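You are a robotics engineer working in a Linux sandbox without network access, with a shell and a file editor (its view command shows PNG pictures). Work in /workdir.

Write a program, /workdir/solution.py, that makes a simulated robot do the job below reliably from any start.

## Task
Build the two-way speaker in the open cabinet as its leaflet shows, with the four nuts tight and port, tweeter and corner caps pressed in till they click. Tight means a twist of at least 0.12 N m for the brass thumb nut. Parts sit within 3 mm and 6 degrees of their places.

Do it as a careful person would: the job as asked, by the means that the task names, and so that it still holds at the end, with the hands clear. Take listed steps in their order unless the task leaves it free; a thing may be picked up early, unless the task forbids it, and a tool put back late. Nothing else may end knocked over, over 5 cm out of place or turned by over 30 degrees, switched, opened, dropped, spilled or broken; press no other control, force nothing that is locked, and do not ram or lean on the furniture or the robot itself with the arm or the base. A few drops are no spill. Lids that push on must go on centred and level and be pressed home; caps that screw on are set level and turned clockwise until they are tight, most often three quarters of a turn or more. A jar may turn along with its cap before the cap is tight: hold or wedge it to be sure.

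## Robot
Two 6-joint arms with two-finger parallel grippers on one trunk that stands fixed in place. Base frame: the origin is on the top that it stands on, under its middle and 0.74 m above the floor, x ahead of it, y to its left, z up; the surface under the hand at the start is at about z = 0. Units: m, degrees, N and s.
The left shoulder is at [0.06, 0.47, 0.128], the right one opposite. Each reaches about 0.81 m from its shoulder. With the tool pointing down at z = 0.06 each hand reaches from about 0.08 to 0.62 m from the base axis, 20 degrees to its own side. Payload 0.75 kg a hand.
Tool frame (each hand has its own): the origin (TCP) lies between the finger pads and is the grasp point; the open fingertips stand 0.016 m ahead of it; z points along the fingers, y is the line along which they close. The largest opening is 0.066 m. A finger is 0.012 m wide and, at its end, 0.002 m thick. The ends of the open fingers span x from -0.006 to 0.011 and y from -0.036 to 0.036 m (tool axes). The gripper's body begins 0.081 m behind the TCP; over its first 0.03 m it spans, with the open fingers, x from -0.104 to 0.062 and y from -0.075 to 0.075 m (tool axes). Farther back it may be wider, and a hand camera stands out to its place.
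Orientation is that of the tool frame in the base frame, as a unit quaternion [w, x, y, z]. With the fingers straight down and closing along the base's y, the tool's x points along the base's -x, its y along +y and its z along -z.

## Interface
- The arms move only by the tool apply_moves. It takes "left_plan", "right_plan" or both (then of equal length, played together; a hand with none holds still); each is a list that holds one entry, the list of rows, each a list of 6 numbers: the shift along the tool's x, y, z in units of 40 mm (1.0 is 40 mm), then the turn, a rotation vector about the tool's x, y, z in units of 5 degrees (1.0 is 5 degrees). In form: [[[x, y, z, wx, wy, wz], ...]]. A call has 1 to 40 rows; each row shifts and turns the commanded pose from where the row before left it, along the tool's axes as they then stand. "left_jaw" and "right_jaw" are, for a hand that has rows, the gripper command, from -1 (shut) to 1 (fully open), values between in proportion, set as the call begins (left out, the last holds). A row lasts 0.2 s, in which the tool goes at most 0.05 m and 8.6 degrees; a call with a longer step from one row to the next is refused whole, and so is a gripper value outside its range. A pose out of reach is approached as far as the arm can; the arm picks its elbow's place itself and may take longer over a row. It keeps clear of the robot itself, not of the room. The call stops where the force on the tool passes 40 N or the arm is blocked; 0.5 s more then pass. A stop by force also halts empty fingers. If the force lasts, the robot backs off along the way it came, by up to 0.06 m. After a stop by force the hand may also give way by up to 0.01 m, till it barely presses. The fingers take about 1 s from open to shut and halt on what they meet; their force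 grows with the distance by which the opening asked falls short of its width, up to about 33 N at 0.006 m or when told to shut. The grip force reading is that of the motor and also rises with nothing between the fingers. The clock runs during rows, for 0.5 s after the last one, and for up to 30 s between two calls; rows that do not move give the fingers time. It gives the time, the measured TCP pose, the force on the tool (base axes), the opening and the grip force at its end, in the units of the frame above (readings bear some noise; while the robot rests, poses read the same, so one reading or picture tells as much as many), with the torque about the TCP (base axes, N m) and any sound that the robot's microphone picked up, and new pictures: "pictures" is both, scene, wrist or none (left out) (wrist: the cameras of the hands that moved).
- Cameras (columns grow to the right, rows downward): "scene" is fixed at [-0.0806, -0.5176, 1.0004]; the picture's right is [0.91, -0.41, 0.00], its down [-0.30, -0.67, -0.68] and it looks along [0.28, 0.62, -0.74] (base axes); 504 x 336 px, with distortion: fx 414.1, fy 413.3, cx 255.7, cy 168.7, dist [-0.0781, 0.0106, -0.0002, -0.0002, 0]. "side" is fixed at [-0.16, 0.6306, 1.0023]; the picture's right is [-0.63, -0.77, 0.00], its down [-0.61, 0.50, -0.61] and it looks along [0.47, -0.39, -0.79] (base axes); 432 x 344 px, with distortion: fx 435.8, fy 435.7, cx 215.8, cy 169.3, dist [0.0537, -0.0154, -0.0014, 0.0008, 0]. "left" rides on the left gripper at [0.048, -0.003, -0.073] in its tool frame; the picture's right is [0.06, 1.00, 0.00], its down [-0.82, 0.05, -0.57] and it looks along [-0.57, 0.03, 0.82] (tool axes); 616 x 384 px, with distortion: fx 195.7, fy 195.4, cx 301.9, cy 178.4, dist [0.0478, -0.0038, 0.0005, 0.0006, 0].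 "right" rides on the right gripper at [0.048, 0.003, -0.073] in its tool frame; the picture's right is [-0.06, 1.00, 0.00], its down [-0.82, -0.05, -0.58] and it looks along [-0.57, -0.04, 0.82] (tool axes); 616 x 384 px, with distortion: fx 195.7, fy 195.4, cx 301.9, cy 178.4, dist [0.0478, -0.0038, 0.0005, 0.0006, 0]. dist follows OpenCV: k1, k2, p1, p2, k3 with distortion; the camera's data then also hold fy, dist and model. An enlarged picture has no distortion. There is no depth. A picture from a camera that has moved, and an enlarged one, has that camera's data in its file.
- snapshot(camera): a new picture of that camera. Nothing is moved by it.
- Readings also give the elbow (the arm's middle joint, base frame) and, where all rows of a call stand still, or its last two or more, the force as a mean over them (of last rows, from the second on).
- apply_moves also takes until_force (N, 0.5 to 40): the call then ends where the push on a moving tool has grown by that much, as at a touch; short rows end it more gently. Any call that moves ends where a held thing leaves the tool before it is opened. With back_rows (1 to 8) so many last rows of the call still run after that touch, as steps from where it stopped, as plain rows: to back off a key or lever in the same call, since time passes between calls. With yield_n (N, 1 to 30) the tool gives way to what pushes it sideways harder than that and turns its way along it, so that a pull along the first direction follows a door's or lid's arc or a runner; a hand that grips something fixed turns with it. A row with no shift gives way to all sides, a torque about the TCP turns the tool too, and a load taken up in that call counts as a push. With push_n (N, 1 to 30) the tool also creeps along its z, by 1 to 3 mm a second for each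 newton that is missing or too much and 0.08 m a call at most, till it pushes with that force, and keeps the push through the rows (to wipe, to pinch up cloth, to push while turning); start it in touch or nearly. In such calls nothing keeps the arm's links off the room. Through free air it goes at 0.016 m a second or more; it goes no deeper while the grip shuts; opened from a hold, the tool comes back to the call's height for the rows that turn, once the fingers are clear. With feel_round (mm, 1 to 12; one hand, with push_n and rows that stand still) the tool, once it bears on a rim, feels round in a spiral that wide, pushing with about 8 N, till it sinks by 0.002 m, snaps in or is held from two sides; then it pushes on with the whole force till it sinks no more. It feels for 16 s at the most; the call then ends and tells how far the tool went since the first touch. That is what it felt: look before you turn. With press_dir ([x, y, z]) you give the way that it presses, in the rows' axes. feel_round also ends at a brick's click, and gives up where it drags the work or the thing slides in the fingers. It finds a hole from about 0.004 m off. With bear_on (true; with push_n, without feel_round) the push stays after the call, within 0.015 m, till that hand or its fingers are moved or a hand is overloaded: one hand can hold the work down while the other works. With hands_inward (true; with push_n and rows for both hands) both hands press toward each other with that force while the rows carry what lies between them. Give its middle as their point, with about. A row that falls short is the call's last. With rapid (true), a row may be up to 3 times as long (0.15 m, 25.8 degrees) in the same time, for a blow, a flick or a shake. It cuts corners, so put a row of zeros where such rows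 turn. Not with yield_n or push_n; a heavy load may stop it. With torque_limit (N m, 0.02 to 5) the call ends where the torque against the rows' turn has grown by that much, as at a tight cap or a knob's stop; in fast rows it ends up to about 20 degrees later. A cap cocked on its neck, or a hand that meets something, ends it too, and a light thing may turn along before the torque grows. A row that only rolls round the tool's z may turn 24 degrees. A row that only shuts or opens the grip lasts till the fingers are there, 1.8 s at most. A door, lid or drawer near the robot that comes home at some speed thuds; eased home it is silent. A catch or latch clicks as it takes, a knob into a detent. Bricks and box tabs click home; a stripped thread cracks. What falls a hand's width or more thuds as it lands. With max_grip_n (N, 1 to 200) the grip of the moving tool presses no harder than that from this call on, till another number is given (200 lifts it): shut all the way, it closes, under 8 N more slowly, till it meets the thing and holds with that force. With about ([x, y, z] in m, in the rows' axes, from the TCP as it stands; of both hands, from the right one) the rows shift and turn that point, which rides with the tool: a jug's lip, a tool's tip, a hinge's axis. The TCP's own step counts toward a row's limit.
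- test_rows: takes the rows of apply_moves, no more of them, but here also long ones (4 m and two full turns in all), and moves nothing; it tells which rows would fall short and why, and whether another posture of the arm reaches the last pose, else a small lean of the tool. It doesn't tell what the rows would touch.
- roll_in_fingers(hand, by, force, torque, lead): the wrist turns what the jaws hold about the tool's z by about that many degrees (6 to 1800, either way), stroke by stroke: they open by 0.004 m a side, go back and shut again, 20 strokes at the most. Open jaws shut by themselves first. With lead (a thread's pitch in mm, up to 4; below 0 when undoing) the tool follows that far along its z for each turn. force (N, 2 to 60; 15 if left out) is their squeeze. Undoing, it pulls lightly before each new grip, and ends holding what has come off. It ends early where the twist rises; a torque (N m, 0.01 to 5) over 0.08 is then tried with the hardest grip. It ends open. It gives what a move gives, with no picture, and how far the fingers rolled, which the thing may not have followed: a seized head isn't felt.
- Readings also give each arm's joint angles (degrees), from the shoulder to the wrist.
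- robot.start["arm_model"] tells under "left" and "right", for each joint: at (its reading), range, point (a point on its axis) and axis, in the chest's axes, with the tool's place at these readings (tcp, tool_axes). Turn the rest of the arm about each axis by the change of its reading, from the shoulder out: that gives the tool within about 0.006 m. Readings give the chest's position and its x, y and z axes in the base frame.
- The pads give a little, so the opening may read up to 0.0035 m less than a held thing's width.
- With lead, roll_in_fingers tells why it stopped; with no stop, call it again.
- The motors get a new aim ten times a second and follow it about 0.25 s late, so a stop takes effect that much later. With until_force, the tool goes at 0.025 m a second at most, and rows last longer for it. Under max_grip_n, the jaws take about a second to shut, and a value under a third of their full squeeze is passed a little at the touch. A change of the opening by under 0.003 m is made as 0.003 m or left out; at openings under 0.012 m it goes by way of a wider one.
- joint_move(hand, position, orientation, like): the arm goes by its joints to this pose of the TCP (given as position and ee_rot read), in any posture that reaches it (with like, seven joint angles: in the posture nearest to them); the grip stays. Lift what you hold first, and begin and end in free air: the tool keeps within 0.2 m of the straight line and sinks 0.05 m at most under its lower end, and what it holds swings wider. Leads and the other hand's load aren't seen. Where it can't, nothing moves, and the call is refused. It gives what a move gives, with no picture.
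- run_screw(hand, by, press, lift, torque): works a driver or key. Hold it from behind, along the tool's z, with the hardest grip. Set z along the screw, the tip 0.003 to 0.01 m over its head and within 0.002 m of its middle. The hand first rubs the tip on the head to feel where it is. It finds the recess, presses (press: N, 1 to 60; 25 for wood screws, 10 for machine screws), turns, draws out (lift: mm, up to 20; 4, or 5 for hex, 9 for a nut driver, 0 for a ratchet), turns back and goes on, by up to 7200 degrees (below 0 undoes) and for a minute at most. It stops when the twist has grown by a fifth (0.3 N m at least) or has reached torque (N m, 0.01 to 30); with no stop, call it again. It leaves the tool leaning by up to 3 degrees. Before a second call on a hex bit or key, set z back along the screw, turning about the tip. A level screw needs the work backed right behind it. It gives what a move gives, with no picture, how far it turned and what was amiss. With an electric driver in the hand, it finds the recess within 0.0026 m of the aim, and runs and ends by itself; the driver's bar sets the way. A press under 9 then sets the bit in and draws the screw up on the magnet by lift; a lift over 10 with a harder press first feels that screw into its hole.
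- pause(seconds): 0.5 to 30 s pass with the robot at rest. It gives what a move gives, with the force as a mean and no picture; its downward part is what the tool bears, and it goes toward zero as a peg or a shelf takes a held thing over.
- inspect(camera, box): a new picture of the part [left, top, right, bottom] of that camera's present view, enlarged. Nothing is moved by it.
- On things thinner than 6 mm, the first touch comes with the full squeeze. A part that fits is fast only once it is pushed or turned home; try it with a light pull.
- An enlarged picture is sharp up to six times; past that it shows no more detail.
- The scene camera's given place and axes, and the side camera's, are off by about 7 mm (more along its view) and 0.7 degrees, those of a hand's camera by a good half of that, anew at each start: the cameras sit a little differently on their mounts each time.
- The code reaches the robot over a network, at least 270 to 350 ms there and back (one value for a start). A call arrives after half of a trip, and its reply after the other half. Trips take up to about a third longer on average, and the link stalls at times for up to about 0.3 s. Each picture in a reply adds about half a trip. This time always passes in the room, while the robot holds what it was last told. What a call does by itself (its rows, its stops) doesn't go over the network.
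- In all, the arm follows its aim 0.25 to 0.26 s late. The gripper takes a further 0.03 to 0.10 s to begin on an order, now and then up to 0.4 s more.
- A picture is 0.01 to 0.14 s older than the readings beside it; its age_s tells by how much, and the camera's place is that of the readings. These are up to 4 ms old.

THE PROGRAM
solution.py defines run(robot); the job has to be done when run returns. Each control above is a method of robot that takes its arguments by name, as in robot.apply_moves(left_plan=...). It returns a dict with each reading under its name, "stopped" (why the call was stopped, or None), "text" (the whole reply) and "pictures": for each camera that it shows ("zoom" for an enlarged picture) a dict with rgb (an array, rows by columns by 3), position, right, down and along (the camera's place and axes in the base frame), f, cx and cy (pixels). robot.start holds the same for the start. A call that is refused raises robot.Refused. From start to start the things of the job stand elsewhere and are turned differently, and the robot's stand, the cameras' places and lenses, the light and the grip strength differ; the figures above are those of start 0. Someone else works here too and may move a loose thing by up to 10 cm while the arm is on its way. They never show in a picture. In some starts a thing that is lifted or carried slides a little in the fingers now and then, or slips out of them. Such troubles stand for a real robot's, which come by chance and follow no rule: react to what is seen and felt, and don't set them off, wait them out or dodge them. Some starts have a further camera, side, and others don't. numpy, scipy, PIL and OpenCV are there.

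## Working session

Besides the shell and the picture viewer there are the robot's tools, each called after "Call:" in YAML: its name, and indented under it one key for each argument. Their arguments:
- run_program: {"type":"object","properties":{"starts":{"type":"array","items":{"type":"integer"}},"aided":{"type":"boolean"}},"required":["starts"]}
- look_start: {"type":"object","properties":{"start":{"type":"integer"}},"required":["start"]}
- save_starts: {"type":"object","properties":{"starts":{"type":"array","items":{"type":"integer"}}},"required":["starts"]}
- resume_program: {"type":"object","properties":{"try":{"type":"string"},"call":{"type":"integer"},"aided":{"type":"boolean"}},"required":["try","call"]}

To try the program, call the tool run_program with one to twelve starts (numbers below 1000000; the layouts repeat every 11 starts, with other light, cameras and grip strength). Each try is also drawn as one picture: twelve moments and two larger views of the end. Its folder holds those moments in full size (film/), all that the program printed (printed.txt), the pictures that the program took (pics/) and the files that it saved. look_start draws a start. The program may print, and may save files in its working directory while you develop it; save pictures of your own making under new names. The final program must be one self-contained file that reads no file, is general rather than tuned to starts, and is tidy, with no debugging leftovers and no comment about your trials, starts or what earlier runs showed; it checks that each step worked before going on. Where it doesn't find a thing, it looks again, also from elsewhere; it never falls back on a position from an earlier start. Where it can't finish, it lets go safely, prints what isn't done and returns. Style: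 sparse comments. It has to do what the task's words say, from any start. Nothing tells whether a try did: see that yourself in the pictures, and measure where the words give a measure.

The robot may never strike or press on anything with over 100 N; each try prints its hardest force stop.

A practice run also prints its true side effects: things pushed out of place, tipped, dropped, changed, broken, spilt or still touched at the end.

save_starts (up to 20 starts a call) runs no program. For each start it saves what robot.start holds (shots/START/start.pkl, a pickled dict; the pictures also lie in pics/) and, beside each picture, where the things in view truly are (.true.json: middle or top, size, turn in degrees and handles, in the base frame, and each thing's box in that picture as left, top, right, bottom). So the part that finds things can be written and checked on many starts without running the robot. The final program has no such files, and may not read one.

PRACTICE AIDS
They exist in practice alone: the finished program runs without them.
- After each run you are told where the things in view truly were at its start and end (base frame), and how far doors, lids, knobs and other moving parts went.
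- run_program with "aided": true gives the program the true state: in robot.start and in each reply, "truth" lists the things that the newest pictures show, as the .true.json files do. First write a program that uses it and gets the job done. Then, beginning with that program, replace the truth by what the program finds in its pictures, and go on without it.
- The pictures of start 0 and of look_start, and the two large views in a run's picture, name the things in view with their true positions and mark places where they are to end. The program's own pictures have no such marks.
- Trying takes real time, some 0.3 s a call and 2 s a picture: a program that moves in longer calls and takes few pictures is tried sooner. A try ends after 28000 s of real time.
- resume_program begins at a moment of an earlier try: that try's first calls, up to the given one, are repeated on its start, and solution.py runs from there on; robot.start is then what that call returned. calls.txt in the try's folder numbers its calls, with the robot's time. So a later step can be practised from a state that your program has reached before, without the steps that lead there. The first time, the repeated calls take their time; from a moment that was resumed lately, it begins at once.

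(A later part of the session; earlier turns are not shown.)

View /tmp/m.png

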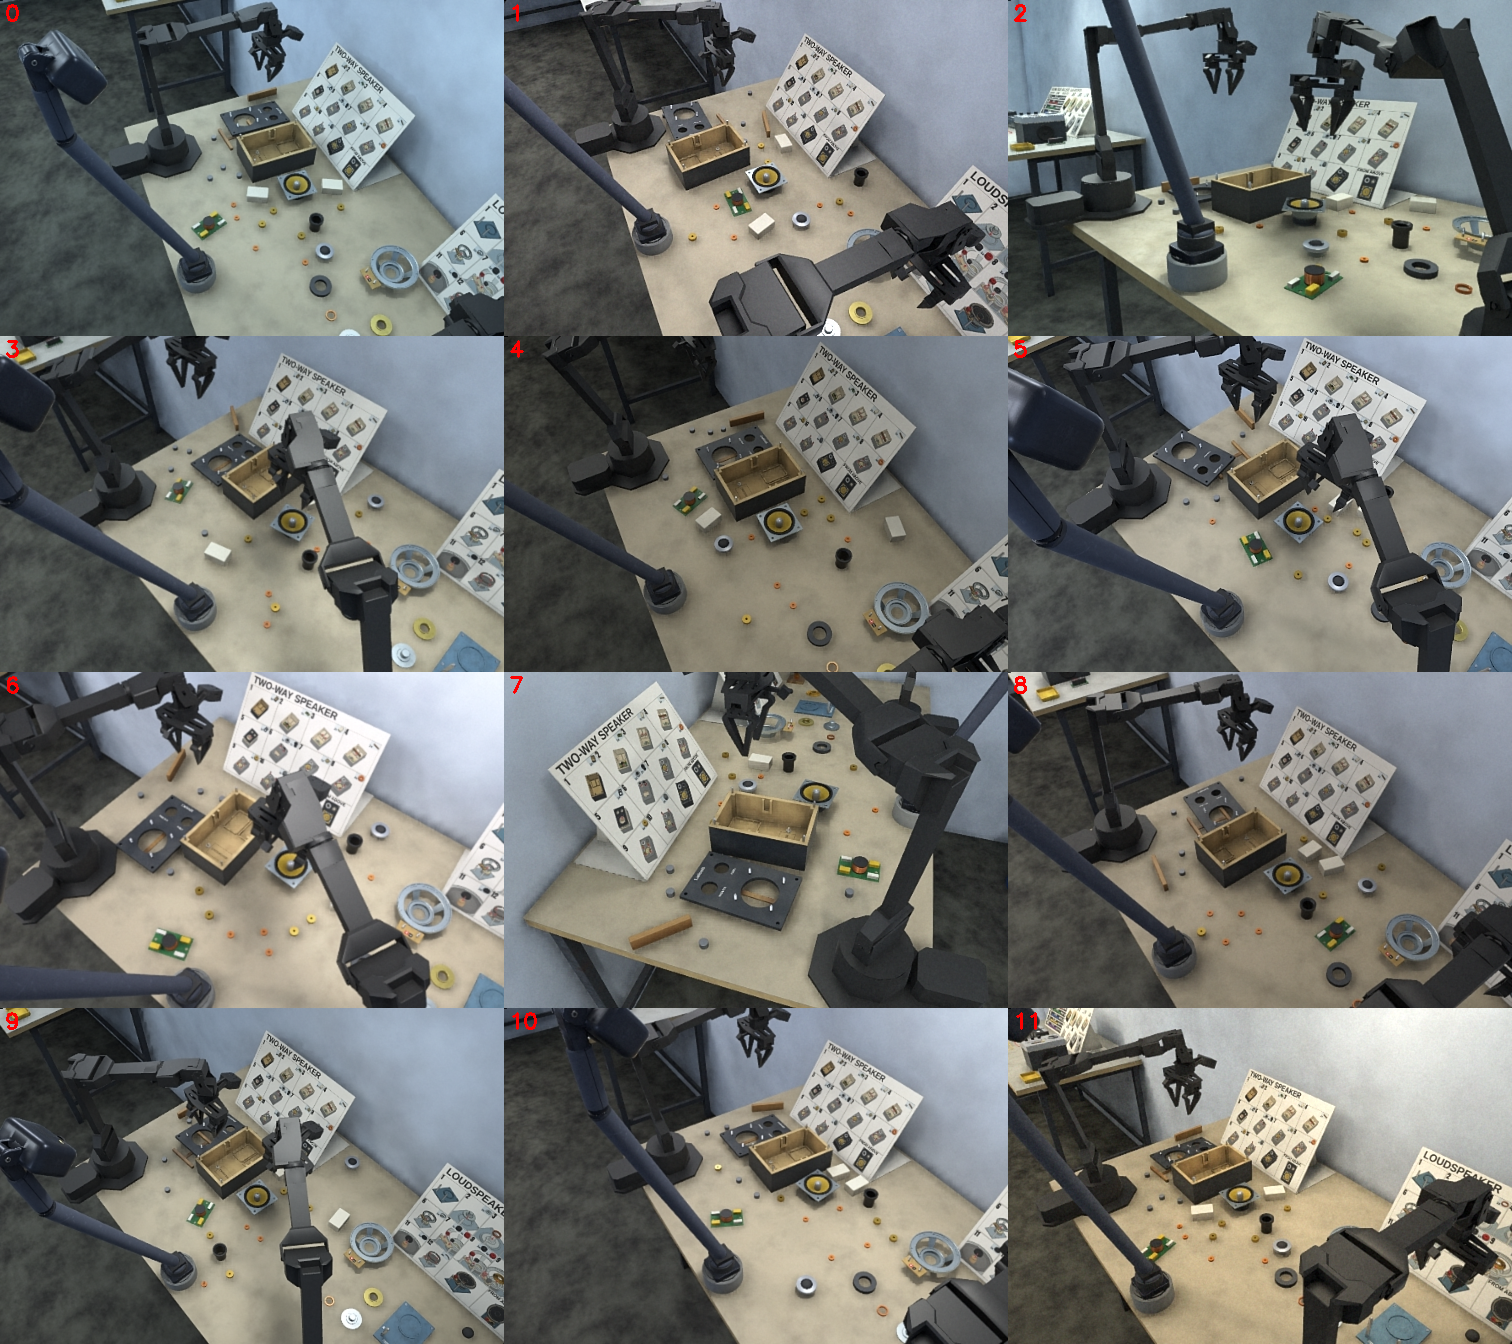

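```bash
cd /workdir; cat > solution.py <<'E'
import numpy as np, cv2, pickle
def run(robot):
    def z(cam, box, name):
        r = robot.inspect(camera=cam, box=box)
        p = r['pictures']['zoom']
        print(name, p['rgb'].shape, {k:v for k,v in p.items() if k!='rgb'})
        cv2.imwrite(name+'.png', p['rgb'][:,:,::-1])
    print(robot.start.keys())
    print(robot.start.get('truth'))
    z('scene',[40,5,220,185],'leaf')
    z('scene',[40,50,130,140],'leafa')
    z('scene',[110,10,200,100],'leafb')
    z('scene',[130,50,220,140],'leafc')
    z('scene',[90,100,180,190],'leafd')
    z('scene',[195,100,325,200],'cab')
    z('scene',[165,170,310,260],'baf')
    z('scene',[320,170,400,220],'xo')
    z('scene',[230,60,350,140],'small')
E
```

```text
(no output)
```

Call:
run_program:
  starts: [7]
  aided: true

```text
start 7: the program ran to its end; ended at 4 s after 9 calls; force stops 0; side effects: none; picture: runs/002_start7/film.png
truly, at the start (base frame, m): open speaker cabinet middle [0.335, 0.198, 0.049], turned -89.0 degrees; crossover board middle [0.108, 0.225, 0.013], turned -178.0 degrees; wooden brace middle [0.448, 0.514, 0.015], turned -135.0 degrees; damping block middle [0.65, -0.077, 0.015], turned 93.0 degrees; damping block middle [0.441, -0.107, 0.015], turned -91.0 degrees; speaker baffle middle [0.336, 0.366, 0.026], turned -94.0 degrees; square woofer middle [0.248, 0.034, 0.028], turned 82.0 degrees; orange washer middle [0.093, 0.004, 0.003], turned -88.0 degrees; orange washer middle [0.423, -0.053, 0.003], turned -139.0 degrees; orange washer middle [0.486, 0.099, 0.003], turned 165.0 degrees; orange washer middle [0.151, 0.115, 0.003], turned 144.0 degrees; port tube middle [0.357, -0.113, 0.024], turned -92.0 degrees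; dome tweeter middle [0.439, 0.018, 0.014], turned -104.0 degrees; brass thumb nut middle [0.559, -0.126, 0.006], turned 18.0 degrees; grey corner cap middle [0.119, 0.305, 0.007], turned -10.0 degrees; brass thumb nut middle [0.5, -0.023, 0.006], turned 180.0 degrees
truly, at the end (base frame, m): open speaker cabinet middle [0.335, 0.198, 0.049], turned -89.0 degrees; crossover board middle [0.108, 0.225, 0.013], turned -178.0 degrees; wooden brace middle [0.448, 0.514, 0.015], turned -135.0 degrees; damping block middle [0.65, -0.077, 0.015], turned 93.0 degrees; damping block middle [0.441, -0.107, 0.015], turned -91.0 degrees; speaker baffle middle [0.336, 0.366, 0.026], turned -94.0 degrees; square woofer middle [0.248, 0.034, 0.028], turned 82.0 degrees; orange washer middle [0.093, 0.004, 0.003], turned -88.0 degrees; orange washer middle [0.423, -0.053, 0.003], turned -139.0 degrees; orange washer middle [0.486, 0.099, 0.003], turned 165.0 degrees; orange washer middle [0.151, 0.115, 0.003], turned 144.0 degrees; port tube middle [0.357, -0.113, 0.024], turned -92.0 degrees; dome tweeter middle [0.439, 0.018, 0.014], turned -104.0 degrees; brass thumb nut middle [0.559, -0.126, 0.006], turned 18.0 degrees; grey corner cap middle [0.119, 0.305, 0.007], turned -10.0 degrees; brass thumb nut middle [0.5, -0.023, 0.006], turned 180.0 degrees
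18, 0.018, 0.013], 'yaw': -10.0, 'tilt': 0, 'foot_top_z': [0.0, 0.013]}, {'name': 'brass thumb nut', 'centre': [0.5, -0.023, 0.006], 'size': [0.021, 0.021, 0.012], 'yaw': 180.0, 'tilt': 0, 'foot_top_z': [0.0, 0.012]}]
leaf (332, 504, 3) {'position': array([0.1399, 0.87  , 0.6737]), 'right': array([-0.9581, -0.2865,  0.    ]), 'down': array([-0.1959,  0.655 , -0.7298]), 'along': array([ 0.2091, -0.6992, -0.6836]), 'f': 721.5, 'cx': 481.3, 'cy': 302.0, 'age_s': 0.107}
leafa (332, 504, 3) {'position': array([0.1399, 0.87  , 0.6737]), 'right': array([-0.9581, -0.2865,  0.    ]), 'down': array([-0.1959,  0.655 , -0.7298]), 'along': array([ 0.2091, -0.6992, -0.6836]), 'f': 1440.3, 'cx': 871.0, 'cy': 434.4, 'age_s': 0.112}
leafb (332, 504, 3) {'position': array([0.1399, 0.87  , 0.6737]), 'right': array([-0.9581, -0.2865,  0.    ]), 'down': array([-0.1959,  0.655 , -0.7298]), 'along': array([ 0.2091, -0.6992, -0.6836]), 'f': 1440.3, 'cx': 615.5, 'cy': 577.0, 'age_s': 0.103}
leafc (332, 504, 3) {'position': array([0.1399, 0.87  , 0.6737]), 'right': array([-0.9581, -0.2865,  0.    ]), 'down': array([-0.1959,  0.655 , -0.7298]), 'along': array([ 0.2091, -0.6992, -0.6836]), 'f': 1465.9, 'cx': 546.8, 'cy': 435.6, 'age_s': 0.118}
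leafd (332, 504, 3) {'position': array([0.1399, 0.87  , 0.6737]), 'right': array([-0.9581, -0.2865,  0.    ]), 'down': array([-0.1959,  0.655 , -0.7298]), 'along': array([ 0.2091, -0.6992, -0.6836]), 'f': 1470.0, 'cx': 694.4, 'cy': 253.1, 'age_s': 0.107}
cab (332, 504, 3) {'position': array([0.1399, 0.87  , 0.6737]), 'right': array([-0.9581, -0.2865,  0.    ]), 'down': array([-0.1959,  0.655 , -0.7298]), 'along': array([ 0.2091, -0.6992, -0.6836]), 'f': 1338.6, 'cx': 237.6, 'cy': 228.0, 'age_s': 0.125}
baf (332, 504, 3) {'position': array([0.1399, 0.87  , 0.6737]), 'right': array([-0.9581, -0.2865,  0.    ]), 'down': array([-0.1959,  0.655 , -0.7298]), 'along': array([ 0.2091, -0.6992, -0.6836]), 'f': 1399.4, 'cx': 315.4, 'cy': 4.4, 'age_s': 0.13}
xo (332, 504, 3) {'position': array([0.1399, 0.87  , 0.6737]), 'right': array([-0.9581, -0.2865,  0.    ]), 'down': array([-0.1959,  0.655 , -0.7298]), 'along': array([ 0.2091, -0.6992, -0.6836]), 'f': 2507.7, 'cx': -398.8, 'cy': 1.1, 'age_s': 0.128}
small (332, 504, 3) {'position': array([0.1399, 0.87  , 0.6737]), 'right': array([-0.9581, -0.2865,  0.    ]), 'down': array([-0.1959,  0.655 , -0.7298]), 'along': array([ 0.2091, -0.6992, -0.6836]), 'f': 1657.6, 'cx': 110.2, 'cy': 449.2, 'age_s': 0.126}
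```

```bash
cd /workdir; ls -R runs/002_start7 | head -60; cat runs/002_start7/calls.txt; cat > /tmp/mont.py <<'E'
import sys,cv2,numpy as np
out=sys.argv[1]; nc=int(sys.argv[2]); sc=float(sys.argv[3]); fs=sys.argv[4:]
ims=[cv2.imread(f) for f in fs]
ims=[cv2.resize(i,None,fx=sc,fy=sc,interpolation=cv2.INTER_CUBIC if sc>1 else cv2.INTER_AREA) for i in ims]
h=max(i.shape[0] for i in ims); w=max(i.shape[1] for i in ims)
nr=(len(ims)+nc-1)//nc
M=np.zeros((nr*h,nc*w,3),np.uint8)
for k,i in enumerate(ims):
    y,x=(k//nc)*h,(k%nc)*w
    M[y:y+i.shape[0],x:x+i.shape[1]]=i
    cv2.putText(M,fs[k].split('/')[-1][:-4],(x+3,y+14),0,0.45,(0,0,255),1)
cv2.imwrite(out,M)
E
cd runs/002_start7; python3 /tmp/mont.py /tmp/m.png 3 1 leaf*.png cab.png baf.png xo.png small.png
```

```text
runs/002_start7:
baf.png
cab.png
calls.txt
film
film.png
leaf.png
leafa.png
leafb.png
leafc.png
leafd.png
pics
printed.txt
small.png
solution.py
xo.png

runs/002_start7/film:
00_0s.png
01_0s.png
02_0s.png
03_0s.png
04_0s.png
05_0s.png
06_4s.png
07_4s.png
08_4s.png
09_4s.png
10_4s.png
11_4s.png

runs/002_start7/pics:
000_left.json
000_left.png
000_right.json
000_right.png
000_scene.json
000_scene.png
000_side.json
000_side.png
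001_zoom.json
001_zoom.png
002_zoom.json
002_zoom.png
003_zoom.json
003_zoom.png
004_zoom.json
004_zoom.png
005_zoom.json
005_zoom.png
006_zoom.json
006_zoom.png
007_zoom.json
007_zoom.png
008_zoom.json
008_zoom.png
009_zoom.json
009_zoom.png
1 0.2 s inspect
2 0.7 s inspect
3 1.2 s inspect
4 1.6 s inspect
5 2.2 s inspect
6 2.6 s inspect
7 3.1 s inspect
8 3.6 s inspect
9 4.1 s inspect
```

View /tmp/m.png

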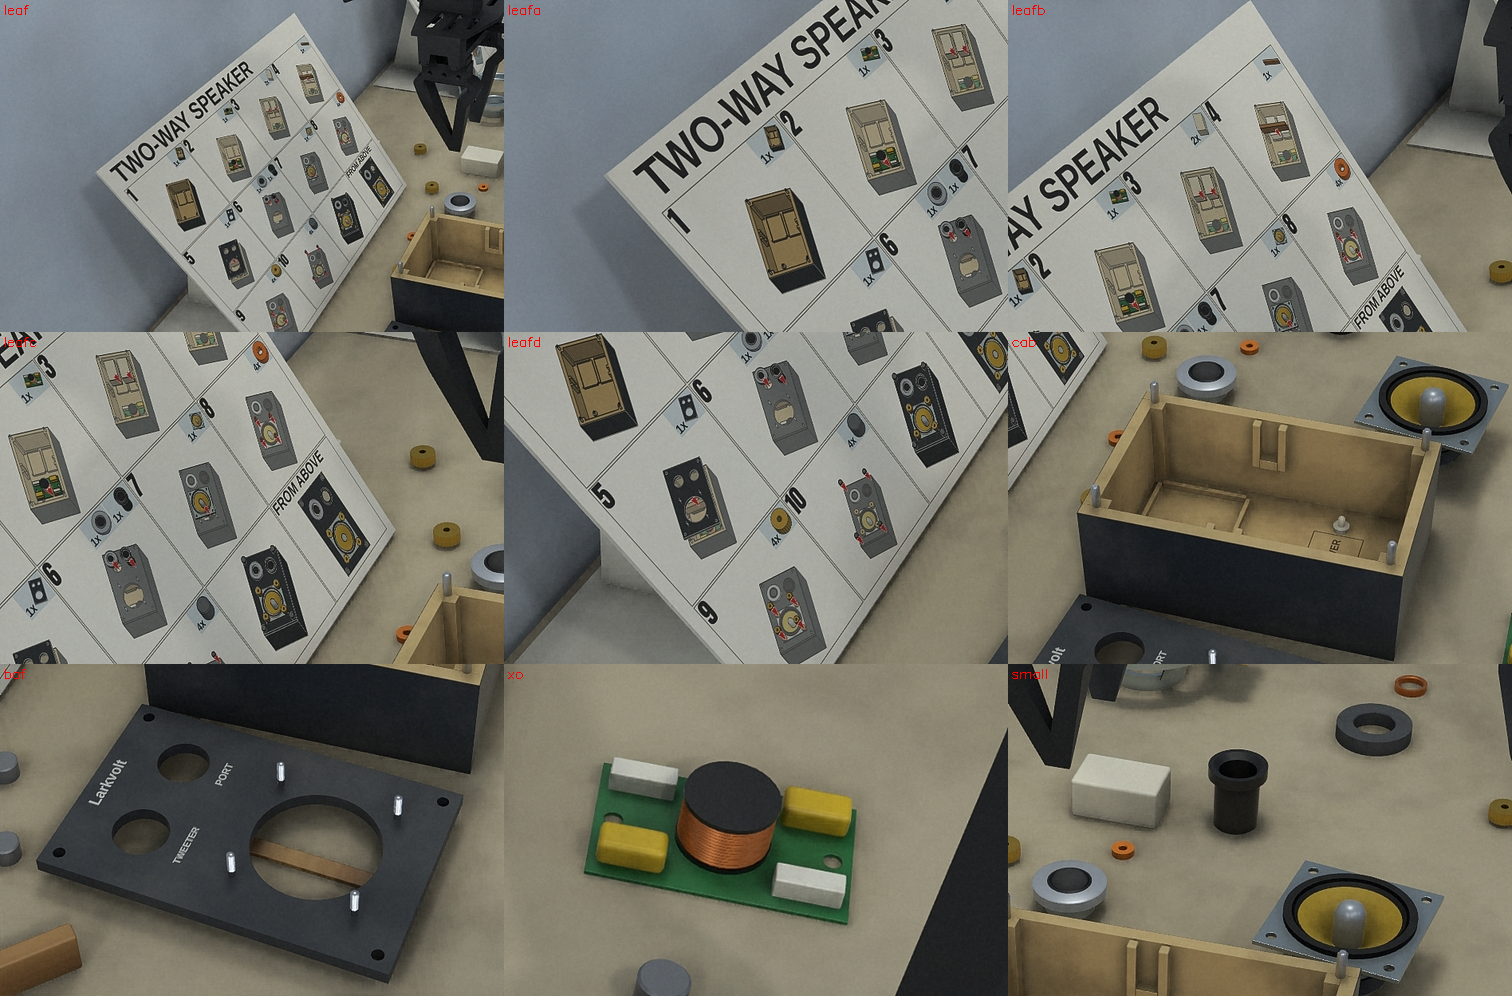

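Call:
look_start:
  start: 7

```text
time: 0.0
left_position: [0.327, 0.3025, 0.3327]
left_ee_rot: [-0.004, 0.0, 1.0, 0.004]
left_ft_force: [-0.3, -0.1, 0.4]
left_moment: [0.03, 0.0, -0.01]
left_opening: 0.066
left_finger_force: 0.0
left_joint angles: [32.1, -4.7, 0.0, 75.1, 0.0, 110.2, 32.0]
left_elbow: [0.0889, 0.4518, 0.432]
right_position: [0.3954, -0.4702, 0.2044]
right_ee_rot: [-0.005, -0.001, 1.0, -0.001]
right_ft_force: [0.7, 0.3, -0.7]
right_moment: [-0.03, 0.04, 0.01]
right_opening: 0.066
right_finger_force: 0.0
right_joint angles: [0.1, -3.9, 0.0, 99.2, -0.1, 85.4, 0.0]
right_elbow: [0.099, -0.4701, 0.431]
chest position: [0.0002, 0.0001, 0.128]
chest axes: [[1.0, 0.0, 0.0], [0.0, 1.0, 0.0], [0.0, 0.0, 1.0]]
pictures: runs/003_start7/pics/000_scene.png, runs/003_start7/pics/000_right.png, runs/003_start7/pics/000_left.png, runs/003_start7/pics/000_side.png
```

View /workdir/runs/003_start7/pics/000_left.png

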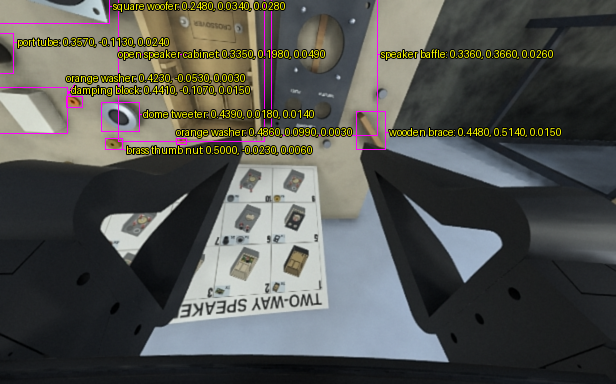

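View /workdir/runs/002_start7/film.png

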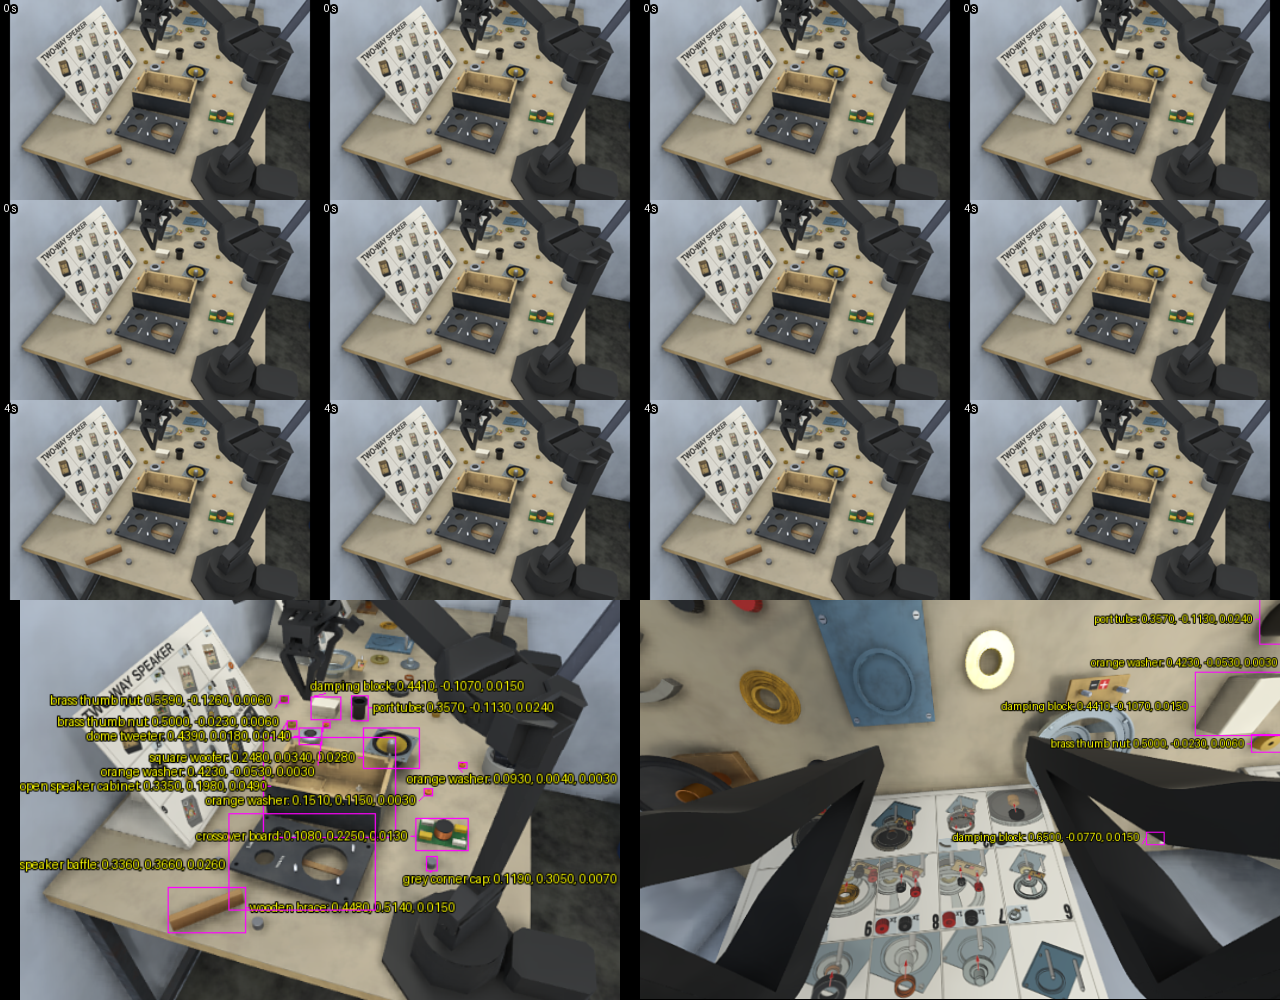

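```bash
cd /workdir; cat runs/002_start7/printed.txt | head -3 | cut -c1-1500; python3 - <<'E'
import pickle
for s in range(20):
    d=pickle.load(open(f'shots/{s}/start.pkl','rb'))
    P=d['pictures']
    print(s,[(c,P[c]['rgb'].shape[:2],P[c]['f'],P[c]['cx'],P[c]['cy']) for c in P], P['side']['position'], P['left']['dist'])
E
```

```text
dict_keys(['stopped', 'text', 'time', 'left_position', 'left_ee_rot', 'left_ft_force', 'left_moment', 'left_opening', 'left_finger_force', 'left_joint angles', 'left_elbow', 'right_position', 'right_ee_rot', 'right_ft_force', 'right_moment', 'right_opening', 'right_finger_force', 'right_joint angles', 'right_elbow', 'chest position', 'chest axes', 'truth', 'pictures', 'arm_model'])
[{'name': 'open speaker cabinet', 'centre': [0.335, 0.198, 0.049], 'size': [0.14, 0.22, 0.097], 'yaw': -89.0, 'tilt': 0, 'foot_top_z': [0.0, 0.097]}, {'name': 'crossover board', 'centre': [0.108, 0.225, 0.013], 'size': [0.092, 0.056, 0.025], 'yaw': -178.0, 'tilt': 0, 'foot_top_z': [0.0, 0.025]}, {'name': 'wooden brace', 'centre': [0.448, 0.514, 0.015], 'size': [0.121, 0.012, 0.03], 'yaw': -135.0, 'tilt': 0, 'foot_top_z': [0.0, 0.03]}, {'name': 'damping block', 'centre': [0.65, -0.077, 0.015], 'size': [0.04, 0.064, 0.03], 'yaw': 93.0, 'tilt': 0, 'foot_top_z': [0.0, 0.03]}, {'name': 'damping block', 'centre': [0.441, -0.107, 0.015], 'size': [0.04, 0.064, 0.03], 'yaw': -91.0, 'tilt': 0, 'foot_top_z': [0.0, 0.03]}, {'name': 'speaker baffle', 'centre': [0.336, 0.366, 0.026], 'size': [0.14, 0.22, 0.028], 'yaw': -94.0, 'tilt': 0, 'foot_top_z': [0.012, 0.04]}, {'name': 'square woofer', 'centre': [0.248, 0.034, 0.028], 'size': [0.094, 0.094, 0.056], 'yaw': 82.0, 'tilt': 0, 'foot_top_z': [0.0, 0.056]}, {'name': 'orange washer', 'centre': [0.093, 0.004, 0.003], 'size':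 [0.016, 0.016, 0.005], 'yaw': -88.0, 'tilt': 0, 'foot_top_z': [0.0, 0.005]}, {'name': 'orange washer', 'centre': [0.423, -0.053, 0.003], 'size': [0.016, 0.016, 0.005], 'yaw': -139.0, 'tilt': 0, 'foot_top_z': [0.0, 0.005]}, {'name': 'orange washer', 'centre': [0.486, 0.099, 0.003], 'size': [0.016, 0.016, 0.005], 'yaw': 165.0, 'tilt': 0, 'foot_top_z': [0.0, 0.005]}, {'name': 'orange washer', 'centre': [0.151, 0.115, 0.003],
leaf (332, 504, 3) {'position': array([0.1399, 0.87  , 0.6737]), 'right': array([-0.9581, -0.2865,  0.    ]), 'down': array([-0.1959,  0.655 , -0.7298]), 'along': array([ 0.2091, -0.6992, -0.6836]), 'f': 721.5, 'cx': 481.3, 'cy': 302.0, 'age_s': 0.107}
0 [('scene', (336, 504), 414.1, 255.7, 168.7), ('right', (384, 616), 195.7, 301.9, 178.4), ('left', (384, 616), 195.7, 301.9, 178.4), ('side', (344, 432), 435.8, 215.8, 169.3)] [-0.16    0.6306  1.0023] [ 0.0478 -0.0038  0.0005  0.0006  0.    ]
1 [('scene', (336, 504), 374.0, 255.7, 168.7), ('right', (384, 616), 195.7, 301.9, 178.4), ('left', (384, 616), 195.7, 301.9, 178.4), ('side', (344, 432), 359.5, 215.8, 169.3)] [-0.1851  0.5969  0.8439] [ 0.0478 -0.0038  0.0005  0.0006  0.    ]
2 [('scene', (336, 504), 414.1, 255.7, 168.7), ('right', (384, 616), 195.7, 301.9, 178.4), ('left', (384, 616), 195.7, 301.9, 178.4), ('side', (344, 432), 375.9, 215.8, 169.3)] [-0.0114 -0.3362  0.9445] [ 0.0478 -0.0038  0.0005  0.0006  0.    ]
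3 [('scene', (336, 504), 362.9, 255.7, 168.7), ('right', (384, 616), 195.7, 301.9, 178.4), ('left', (384, 616), 195.7, 301.9, 178.4), ('side', (344, 432), 401.4, 215.8, 169.3)] [0.1119 1.0934 0.4757] [ 0.0478 -0.0038  0.0005  0.0006  0.    ]
4 [('scene', (336, 504), 412.1, 255.7, 168.7), ('right', (384, 616), 195.7, 301.9, 178.4), ('left', (384, 616), 195.7, 301.9, 178.4), ('side', (344, 432), 326.8, 215.8, 169.3)] [0.1116 0.5873 0.9646] [ 0.0478 -0.0038  0.0005  0.0006  0.    ]
5 [('scene', (336, 504), 368.0, 255.7, 168.7), ('right', (384, 616), 195.7, 301.9, 178.4), ('left', (384, 616), 195.7, 301.9, 178.4), ('side', (344, 432), 462.9, 215.8, 169.3)] [ 0.3196 -0.5817  1.1918] [ 0.0478 -0.0038  0.0005  0.0006  0.    ]
6 [('scene', (336, 504), 405.4, 255.7, 168.7), ('right', (384, 616), 195.7, 301.9, 178.4), ('left', (384, 616), 195.7, 301.9, 178.4), ('side', (344, 432), 462.9, 215.8, 169.3)] [-0.2456  0.7335  1.1756] [ 0.0478 -0.0038  0.0005  0.0006  0.    ]
7 [('scene', (336, 504), 405.6, 255.7, 168.7), ('right', (384, 616), 195.7, 301.9, 178.4), ('left', (384, 616), 195.7, 301.9, 178.4), ('side', (344, 432), 462.9, 215.8, 169.3)] [ 0.0825 -0.4616  0.9806] [ 0.0478 -0.0038  0.0005  0.0006  0.    ]
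8 [('scene', (336, 504), 414.1, 255.7, 168.7), ('right', (384, 616), 195.7, 301.9, 178.4), ('left', (384, 616), 195.7, 301.9, 178.4), ('side', (344, 432), 386.8, 215.8, 169.3)] [-0.0285  0.631   0.8992] [ 0.0478 -0.0038  0.0005  0.0006  0.    ]
9 [('scene', (336, 504), 414.1, 255.7, 168.7), ('right', (384, 616), 195.7, 301.9, 178.4), ('left', (384, 616), 195.7, 301.9, 178.4), ('side', (344, 432), 401.2, 215.8, 169.3)] [ 0.4518 -0.4143  0.8811] [ 0.0478 -0.0038  0.0005  0.0006  0.    ]
10 [('scene', (336, 504), 413.3, 255.7, 168.7), ('right', (384, 616), 195.7, 301.9, 178.4), ('left', (384, 616), 195.7, 301.9, 178.4), ('side', (344, 432), 407.3, 215.8, 169.3)] [ 0.5971 -0.5822  0.9077] [ 0.0478 -0.0038  0.0005  0.0006  0.    ]
11 [('scene', (336, 504), 414.1, 255.7, 168.7), ('right', (384, 616), 195.7, 301.9, 178.4), ('left', (384, 616), 195.7, 301.9, 178.4), ('side', (344, 432), 412.6, 215.8, 169.3)] [0.0765 0.9375 0.8003] [ 0.0478 -0.0038  0.0005  0.0006  0.    ]
12 [('scene', (336, 504), 414.1, 255.7, 168.7), ('right', (384, 616), 195.7, 301.9, 178.4), ('left', (384, 616), 195.7, 301.9, 178.4), ('side', (344, 432), 354.5, 215.8, 169.3)] [0.5612 0.8761 0.6687] [ 0.0478 -0.0038  0.0005  0.0006  0.    ]
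13 [('scene', (336, 504), 401.4, 255.7, 168.7), ('right', (384, 616), 195.7, 301.9, 178.4), ('left', (384, 616), 195.7, 301.9, 178.4), ('side', (344, 432), 390.5, 215.8, 169.3)] [ 0.5899 -0.4519  0.9611] [ 0.0478 -0.0038  0.0005  0.0006  0.    ]
14 [('scene', (336, 504), 368.5, 255.7, 168.7), ('right', (384, 616), 195.7, 301.9, 178.4), ('left', (384, 616), 195.7, 301.9, 178.4), ('side', (344, 432), 462.9, 215.8, 169.3)] [-0.1717  0.9889  1.1326] [ 0.0478 -0.0038  0.0005  0.0006  0.    ]
15 [('scene', (336, 504), 369.1, 255.7, 168.7), ('right', (384, 616), 195.7, 301.9, 178.4), ('left', (384, 616), 195.7, 301.9, 178.4), ('side', (344, 432), 373.0, 215.8, 169.3)] [ 0.3525 -0.6487  0.659 ] [ 0.0478 -0.0038  0.0005  0.0006  0.    ]
16 [('scene', (336, 504), 406.5, 255.7, 168.7), ('right', (384, 616), 195.7, 301.9, 178.4), ('left', (384, 616), 195.7, 301.9, 178.4), ('side', (344, 432), 444.1, 215.8, 169.3)] [0.3944 1.0675 1.0661] [ 0.0478 -0.0038  0.0005  0.0006  0.    ]
17 [('scene', (336, 504), 228.8, 255.7, 168.7), ('right', (384, 616), 195.7, 301.9, 178.4), ('left', (384, 616), 195.7, 301.9, 178.4), ('side', (344, 432), 399.3, 215.8, 169.3)] [ 0.4733 -0.6203  0.6327] [ 0.0478 -0.0038  0.0005  0.0006  0.    ]
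18 [('scene', (336, 504), 414.1, 255.7, 168.7), ('right', (384, 616), 195.7, 301.9, 178.4), ('left', (384, 616), 195.7, 301.9, 178.4), ('side', (344, 432), 401.8, 215.8, 169.3)] [-0.096   0.5442  0.8977] [ 0.0478 -0.0038  0.0005  0.0006  0.    ]
19 [('scene', (336, 504), 414.1, 255.7, 168.7), ('right', (384, 616), 195.7, 301.9, 178.4), ('left', (384, 616), 195.7, 301.9, 178.4), ('side', (344, 432), 369.3, 215.8, 169.3)] [0.1615 0.8453 0.7273] [ 0.0478 -0.0038  0.0005  0.0006  0.    ]
```

```bash
cd /workdir; mkdir -p dev; cat > dev/explib.py <<'E'
import numpy as np, cv2, pickle, time
from scipy.spatial.transform import Rotation as Rot
np.set_printoptions(precision=4, suppress=True, linewidth=200)
def q2R(q): return Rot.from_quat([q[1],q[2],q[3],q[0]]).as_matrix()
def R2q(R):
    q=Rot.from_matrix(R).as_quat(); return [float(q[3]),float(q[0]),float(q[1]),float(q[2])]
DOWN=np.diag([-1.,1.,-1.])
def down(yaw=0,pitch=0):
    return Rot.from_euler('z',yaw,degrees=True).as_matrix()@DOWN@Rot.from_euler('y',pitch,degrees=True).as_matrix()
LOG=[]
class Arm:
    def __init__(s,robot,side):
        s.robot=robot; s.side=side; s.r=robot.start; s.cp,s.cR=s.p.copy(),s.R.copy()
    @property
    def p(s): return np.array(s.r[s.side+'_position'])
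    @property
    def R(s): return q2R(s.r[s.side+'_ee_rot'])
    @property
    def q(s): return np.array(s.r[s.side+'_joint angles'])
    def rows(s,p,R,v=0.04,w=7.,n=None):
        rv=Rot.from_matrix(s.cR.T@R).as_rotvec(); d=p-s.cp
        n=n or max(1,int(np.ceil(max(np.linalg.norm(d)/v,np.degrees(np.linalg.norm(rv))/w))))
        out=[]; Rk=s.cR
        for k in range(n):
            out.append([float(x) for x in np.r_[Rk.T@d/n/0.04,np.degrees(rv)/n/5]])
            Rk=Rk@Rot.from_rotvec(rv/n).as_matrix()
        return out
    def go(s,p=None,R=None,jaw=None,hold=0,v=0.04,w=7.,n=None,quiet=False,**kw):
        p=s.cp if p is None else np.array(p,float); R=s.cR if R is None else R
        rows=s.rows(p,R,v,w,n)+[[0]*6]*hold
        a={s.side+'_plan':[rows]}
        if jaw is not None: a[s.side+'_jaw']=jaw
        t=time.time()
        s.r=s.robot.apply_moves(**a,**kw); s.cp,s.cR=p,R
        if not quiet: print('go',p,'err mm',((s.p-p)*1000).round(1),'deg',np.degrees(Rot.from_matrix(s.R@R.T).as_rotvec()).round(2),'F',s.r[s.side+'_ft_force'],'q',s.q,s.r['stopped'],'t',s.r['time'],'rt %.1f'%(time.time()-t))
        return s.r
    def pic(s,name,box=None,cam=None):
        t=time.time()
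        r=s.robot.snapshot(camera=cam or s.side) if box is None else s.robot.inspect(camera=cam or s.side,box=box)
        p=list(r['pictures'].values())[0]
        cv2.imwrite(name+'.png',p['rgb'][:,:,::-1])
        pickle.dump(dict(pic=p,r={k:v for k,v in s.r.items() if k!='pictures'},truth=r.get('truth'),side=s.side),open(name+'.pkl','wb'))
        print('pic',name,p['rgb'].shape,p['f'],p['cx'],p['cy'],'rt %.1f'%(time.time()-t))
        return p
E
cat > dev/e1.py <<'E'
def run(robot):
    L=Arm(robot,'left')
    r=L.go([0.33,0.2,0.25],down(0)); print(r['text'])
    L.go(hold=5)
    L.pic('a0')
    r=robot.snapshot(camera='left'); print(r['text'])
    for ax in range(3):
        for k in range(6):
            d=np.zeros(3); d[ax]=0.001; L.go(L.cp+d)
        for k in range(6):
            d=np.zeros(3); d[ax]=-0.001; L.go(L.cp+d)
    L.pic('a1',[200,0,420,140])
    L.pic('a2',[250,100,350,200])
    L.pic('a3',[0,0,616,384])
    L.go([0.40,0.2,0.2],down(0)); L.pic('b0')
    L.go([0.40,0.2,0.2],down(0,20)); L.pic('b1')
    L.go([0.40,0.2,0.2],down(0,-20)); L.pic('b2')
    L.go([0.335,0.2,0.2],down(90)); L.pic('b3')
    L.go([0.335,0.2,0.2],down(0))
    L.go([0.335,0.2,0.2],down(-90)); L.pic('b4')
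    L.go([0.335,0.2,0.2],down(-170)); L.pic('b5')
    L.go([0.335,0.2,0.2],down(0),jaw=-1); L.pic('b6')
    print(robot.test_rows(left_plan=[L.rows(np.array([0.55,0.0,0.2]),down(0),n=8)])['text'])
    t=time.time()
    r=robot.joint_move(hand='left',position=[0.25,0.3,0.25],orientation=R2q(down(30))); print(r['text'],time.time()-t)
E
cat dev/explib.py dev/e1.py > solution.py
```

```text
(no output)
```

Call:
run_program:
  starts: [7]
  aided: true

```text
start 7: the program ran to its end; ended at 74 s after 60 calls; force stops 0; side effects: none; picture: runs/004_start7/film.png
truly, at the start (base frame, m): open speaker cabinet middle [0.335, 0.198, 0.049], turned -89.0 degrees; crossover board middle [0.108, 0.225, 0.013], turned -178.0 degrees; wooden brace middle [0.448, 0.514, 0.015], turned -135.0 degrees; damping block middle [0.65, -0.077, 0.015], turned 93.0 degrees; damping block middle [0.441, -0.107, 0.015], turned -91.0 degrees; speaker baffle middle [0.336, 0.366, 0.026], turned -94.0 degrees; square woofer middle [0.248, 0.034, 0.028], turned 82.0 degrees; orange washer middle [0.093, 0.004, 0.003], turned -88.0 degrees; orange washer middle [0.423, -0.053, 0.003], turned -139.0 degrees; orange washer middle [0.486, 0.099, 0.003], turned 165.0 degrees; orange washer middle [0.151, 0.115, 0.003], turned 144.0 degrees; port tube middle [0.357, -0.113, 0.024], turned -92.0 degrees; dome tweeter middle [0.439, 0.018, 0.014], turned -104.0 degrees; brass thumb nut middle [0.559, -0.126, 0.006], turned 18.0 degrees; grey corner cap middle [0.119, 0.305, 0.007], turned -10.0 degrees; brass thumb nut middle [0.5, -0.023, 0.006], turned 180.0 degrees
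truly, at the end (base frame, m): open speaker cabinet middle [0.335, 0.198, 0.049], turned -89.0 degrees; crossover board middle [0.108, 0.225, 0.013], turned -178.0 degrees; wooden brace middle [0.448, 0.514, 0.015], turned -135.0 degrees; damping block middle [0.65, -0.077, 0.015], turned 93.0 degrees; damping block middle [0.441, -0.107, 0.015], turned -91.0 degrees; speaker baffle middle [0.336, 0.366, 0.026], turned -94.0 degrees; square woofer middle [0.248, 0.034, 0.028], turned 82.0 degrees; orange washer middle [0.093, 0.004, 0.003], turned -88.0 degrees; orange washer middle [0.423, -0.053, 0.003], turned -139.0 degrees; orange washer middle [0.486, 0.099, 0.003], turned 165.0 degrees; orange washer middle [0.151, 0.115, 0.003], turned 144.0 degrees; port tube middle [0.357, -0.113, 0.024], turned -92.0 degrees; dome tweeter middle [0.439, 0.018, 0.014], turned -104.0 degrees; brass thumb nut middle [0.559, -0.126, 0.006], turned 18.0 degrees; grey corner cap middle [0.119, 0.305, 0.007], turned -10.0 degrees; brass thumb nut middle [0.5, -0.023, 0.006], turned 180.0 degrees
1 492.1 rt 0.8
pic a2 (385, 616, 3) 756.6 315.3 301.4 rt 0.6
pic a3 (385, 616, 3) 203.8 303.3 179.9 rt 0.7
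go [0.4 0.2 0.2] err mm [-5.1  0.4  0.9] deg [ 0.11  0.34 -0.23] F [-5.7, 5.5, -2.7] q [38.8 14.1  0.  76.5  0.1 89.6 38.6] None t 45.5 rt 0.9
pic b0 (384, 616, 3) 195.7 301.9 178.4 rt 0.7
go [0.4 0.2 0.2] err mm [-1.3  0.7  0.7] deg [ 0.09 -0.55 -0.13] F [-8.5, 5.2, -4.4] q [ 33.6  26.6   0.   59.7  11.3 109.9  35.8] None t 47.5 rt 0.9
pic b1 (384, 616, 3) 195.7 301.9 178.4 rt 0.8
go [0.4 0.2 0.2] err mm [ 1.5 -2.2 -9.4] deg [0.81 1.47 0.03] F [5.5, -5.4, 1.3] q [ 44.7   6.6   0.   90.9 -14.4  70.4  48. ] None t 50.1 rt 1.3
pic b2 (384, 616, 3) 195.7 301.9 178.4 rt 0.8
go [0.335 0.2   0.2  ] err mm [ 1.6 -2.8 -7.5] deg [ 0.97  0.49 -0.65] F [4.9, -5.6, 2.5] q [ 44.8   6.5   0.   88.7  -0.3  85.7 134.2] None t 54.2 rt 2.0
pic b3 (384, 616, 3) 195.7 301.9 178.4 rt 0.9
go [0.335 0.2   0.2  ] err mm [ 0.7 -2.4 -7.5] deg [0.8  0.69 0.46] F [3.0, -4.5, -0.3] q [44.7  6.4  0.  88.8 -0.1 85.9 45.1] None t 58.2 rt 1.8
go [0.335 0.2   0.2  ] err mm [ 0.8 -2.2 -7.5] deg [0.81 0.65 0.32] F [3.7, -3.3, 0.0] q [ 44.7   6.4   0.   88.8  -0.1  85.9 -45. ] None t 61.8 rt 1.8
pic b4 (384, 616, 3) 195.7 301.9 178.4 rt 0.7
go [0.335 0.2   0.2  ] err mm [ 1.3 -1.5 -7.9] deg [0.87 0.54 0.55] F [3.5, -1.8, -1.8] q [  44.6    6.3    0.    89.    -0.3   85.7 -124.8] None t 65.5 rt 1.9
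pic b5 (384, 616, 3) 195.7 301.9 178.4 rt 0.8
go [0.335 0.2   0.2  ] err mm [ 0.6 -1.8 -7.9] deg [ 0.8   0.8  -0.57] F [3.7, -4.6, 1.1] q [44.6  6.3  0.  89.   0.  85.8 43.9] None t 71.8 rt 3.5
pic b6 (384, 616, 3) 195.7 301.9 178.4 rt 0.8
left hand would fall short: row 5, 6, 7, 8 (row 5: the arm is stretched; short by 0.03 m and 0.0 degrees; no clear posture reaches the last pose from here)
time: 74.3
left_position: [0.2536, 0.2959, 0.2441]
left_ee_rot: [-0.006, -0.256, 0.967, 0.007]
left_ft_force: [4.2, -4.1, 3.3]
left_moment: [-0.1, -0.21, -0.01]
left_opening: 0.0
left_finger_force: 26.0
left_joint angles: [41.9, -17.9, 0.0, 105.6, 0.2, 93.4, 71.5]
left_elbow: [0.0329, 0.4942, 0.432]
right_position: [0.3955, -0.4695, 0.2043]
right_ee_rot: [-0.005, 0.0, 1.0, 0.001]
right_ft_force: [-0.8, 0.7, -0.6]
right_moment: [-0.04, 0.05, 0.02]
right_opening: 0.066
right_finger_force: 0.1
right_joint angles: [0.1, -3.9, 0.0, 99.2, 0.1, 85.4, 0.0]
right_elbow: [0.099, -0.4701, 0.431]
chest position: [0.0002, 0.0001, 0.128]
chest axes: [[1.0, 0.0, 0.0], [0.0, 1.0, 0.0], [0.0, 0.0, 1.0]] 0.9149923324584961
```

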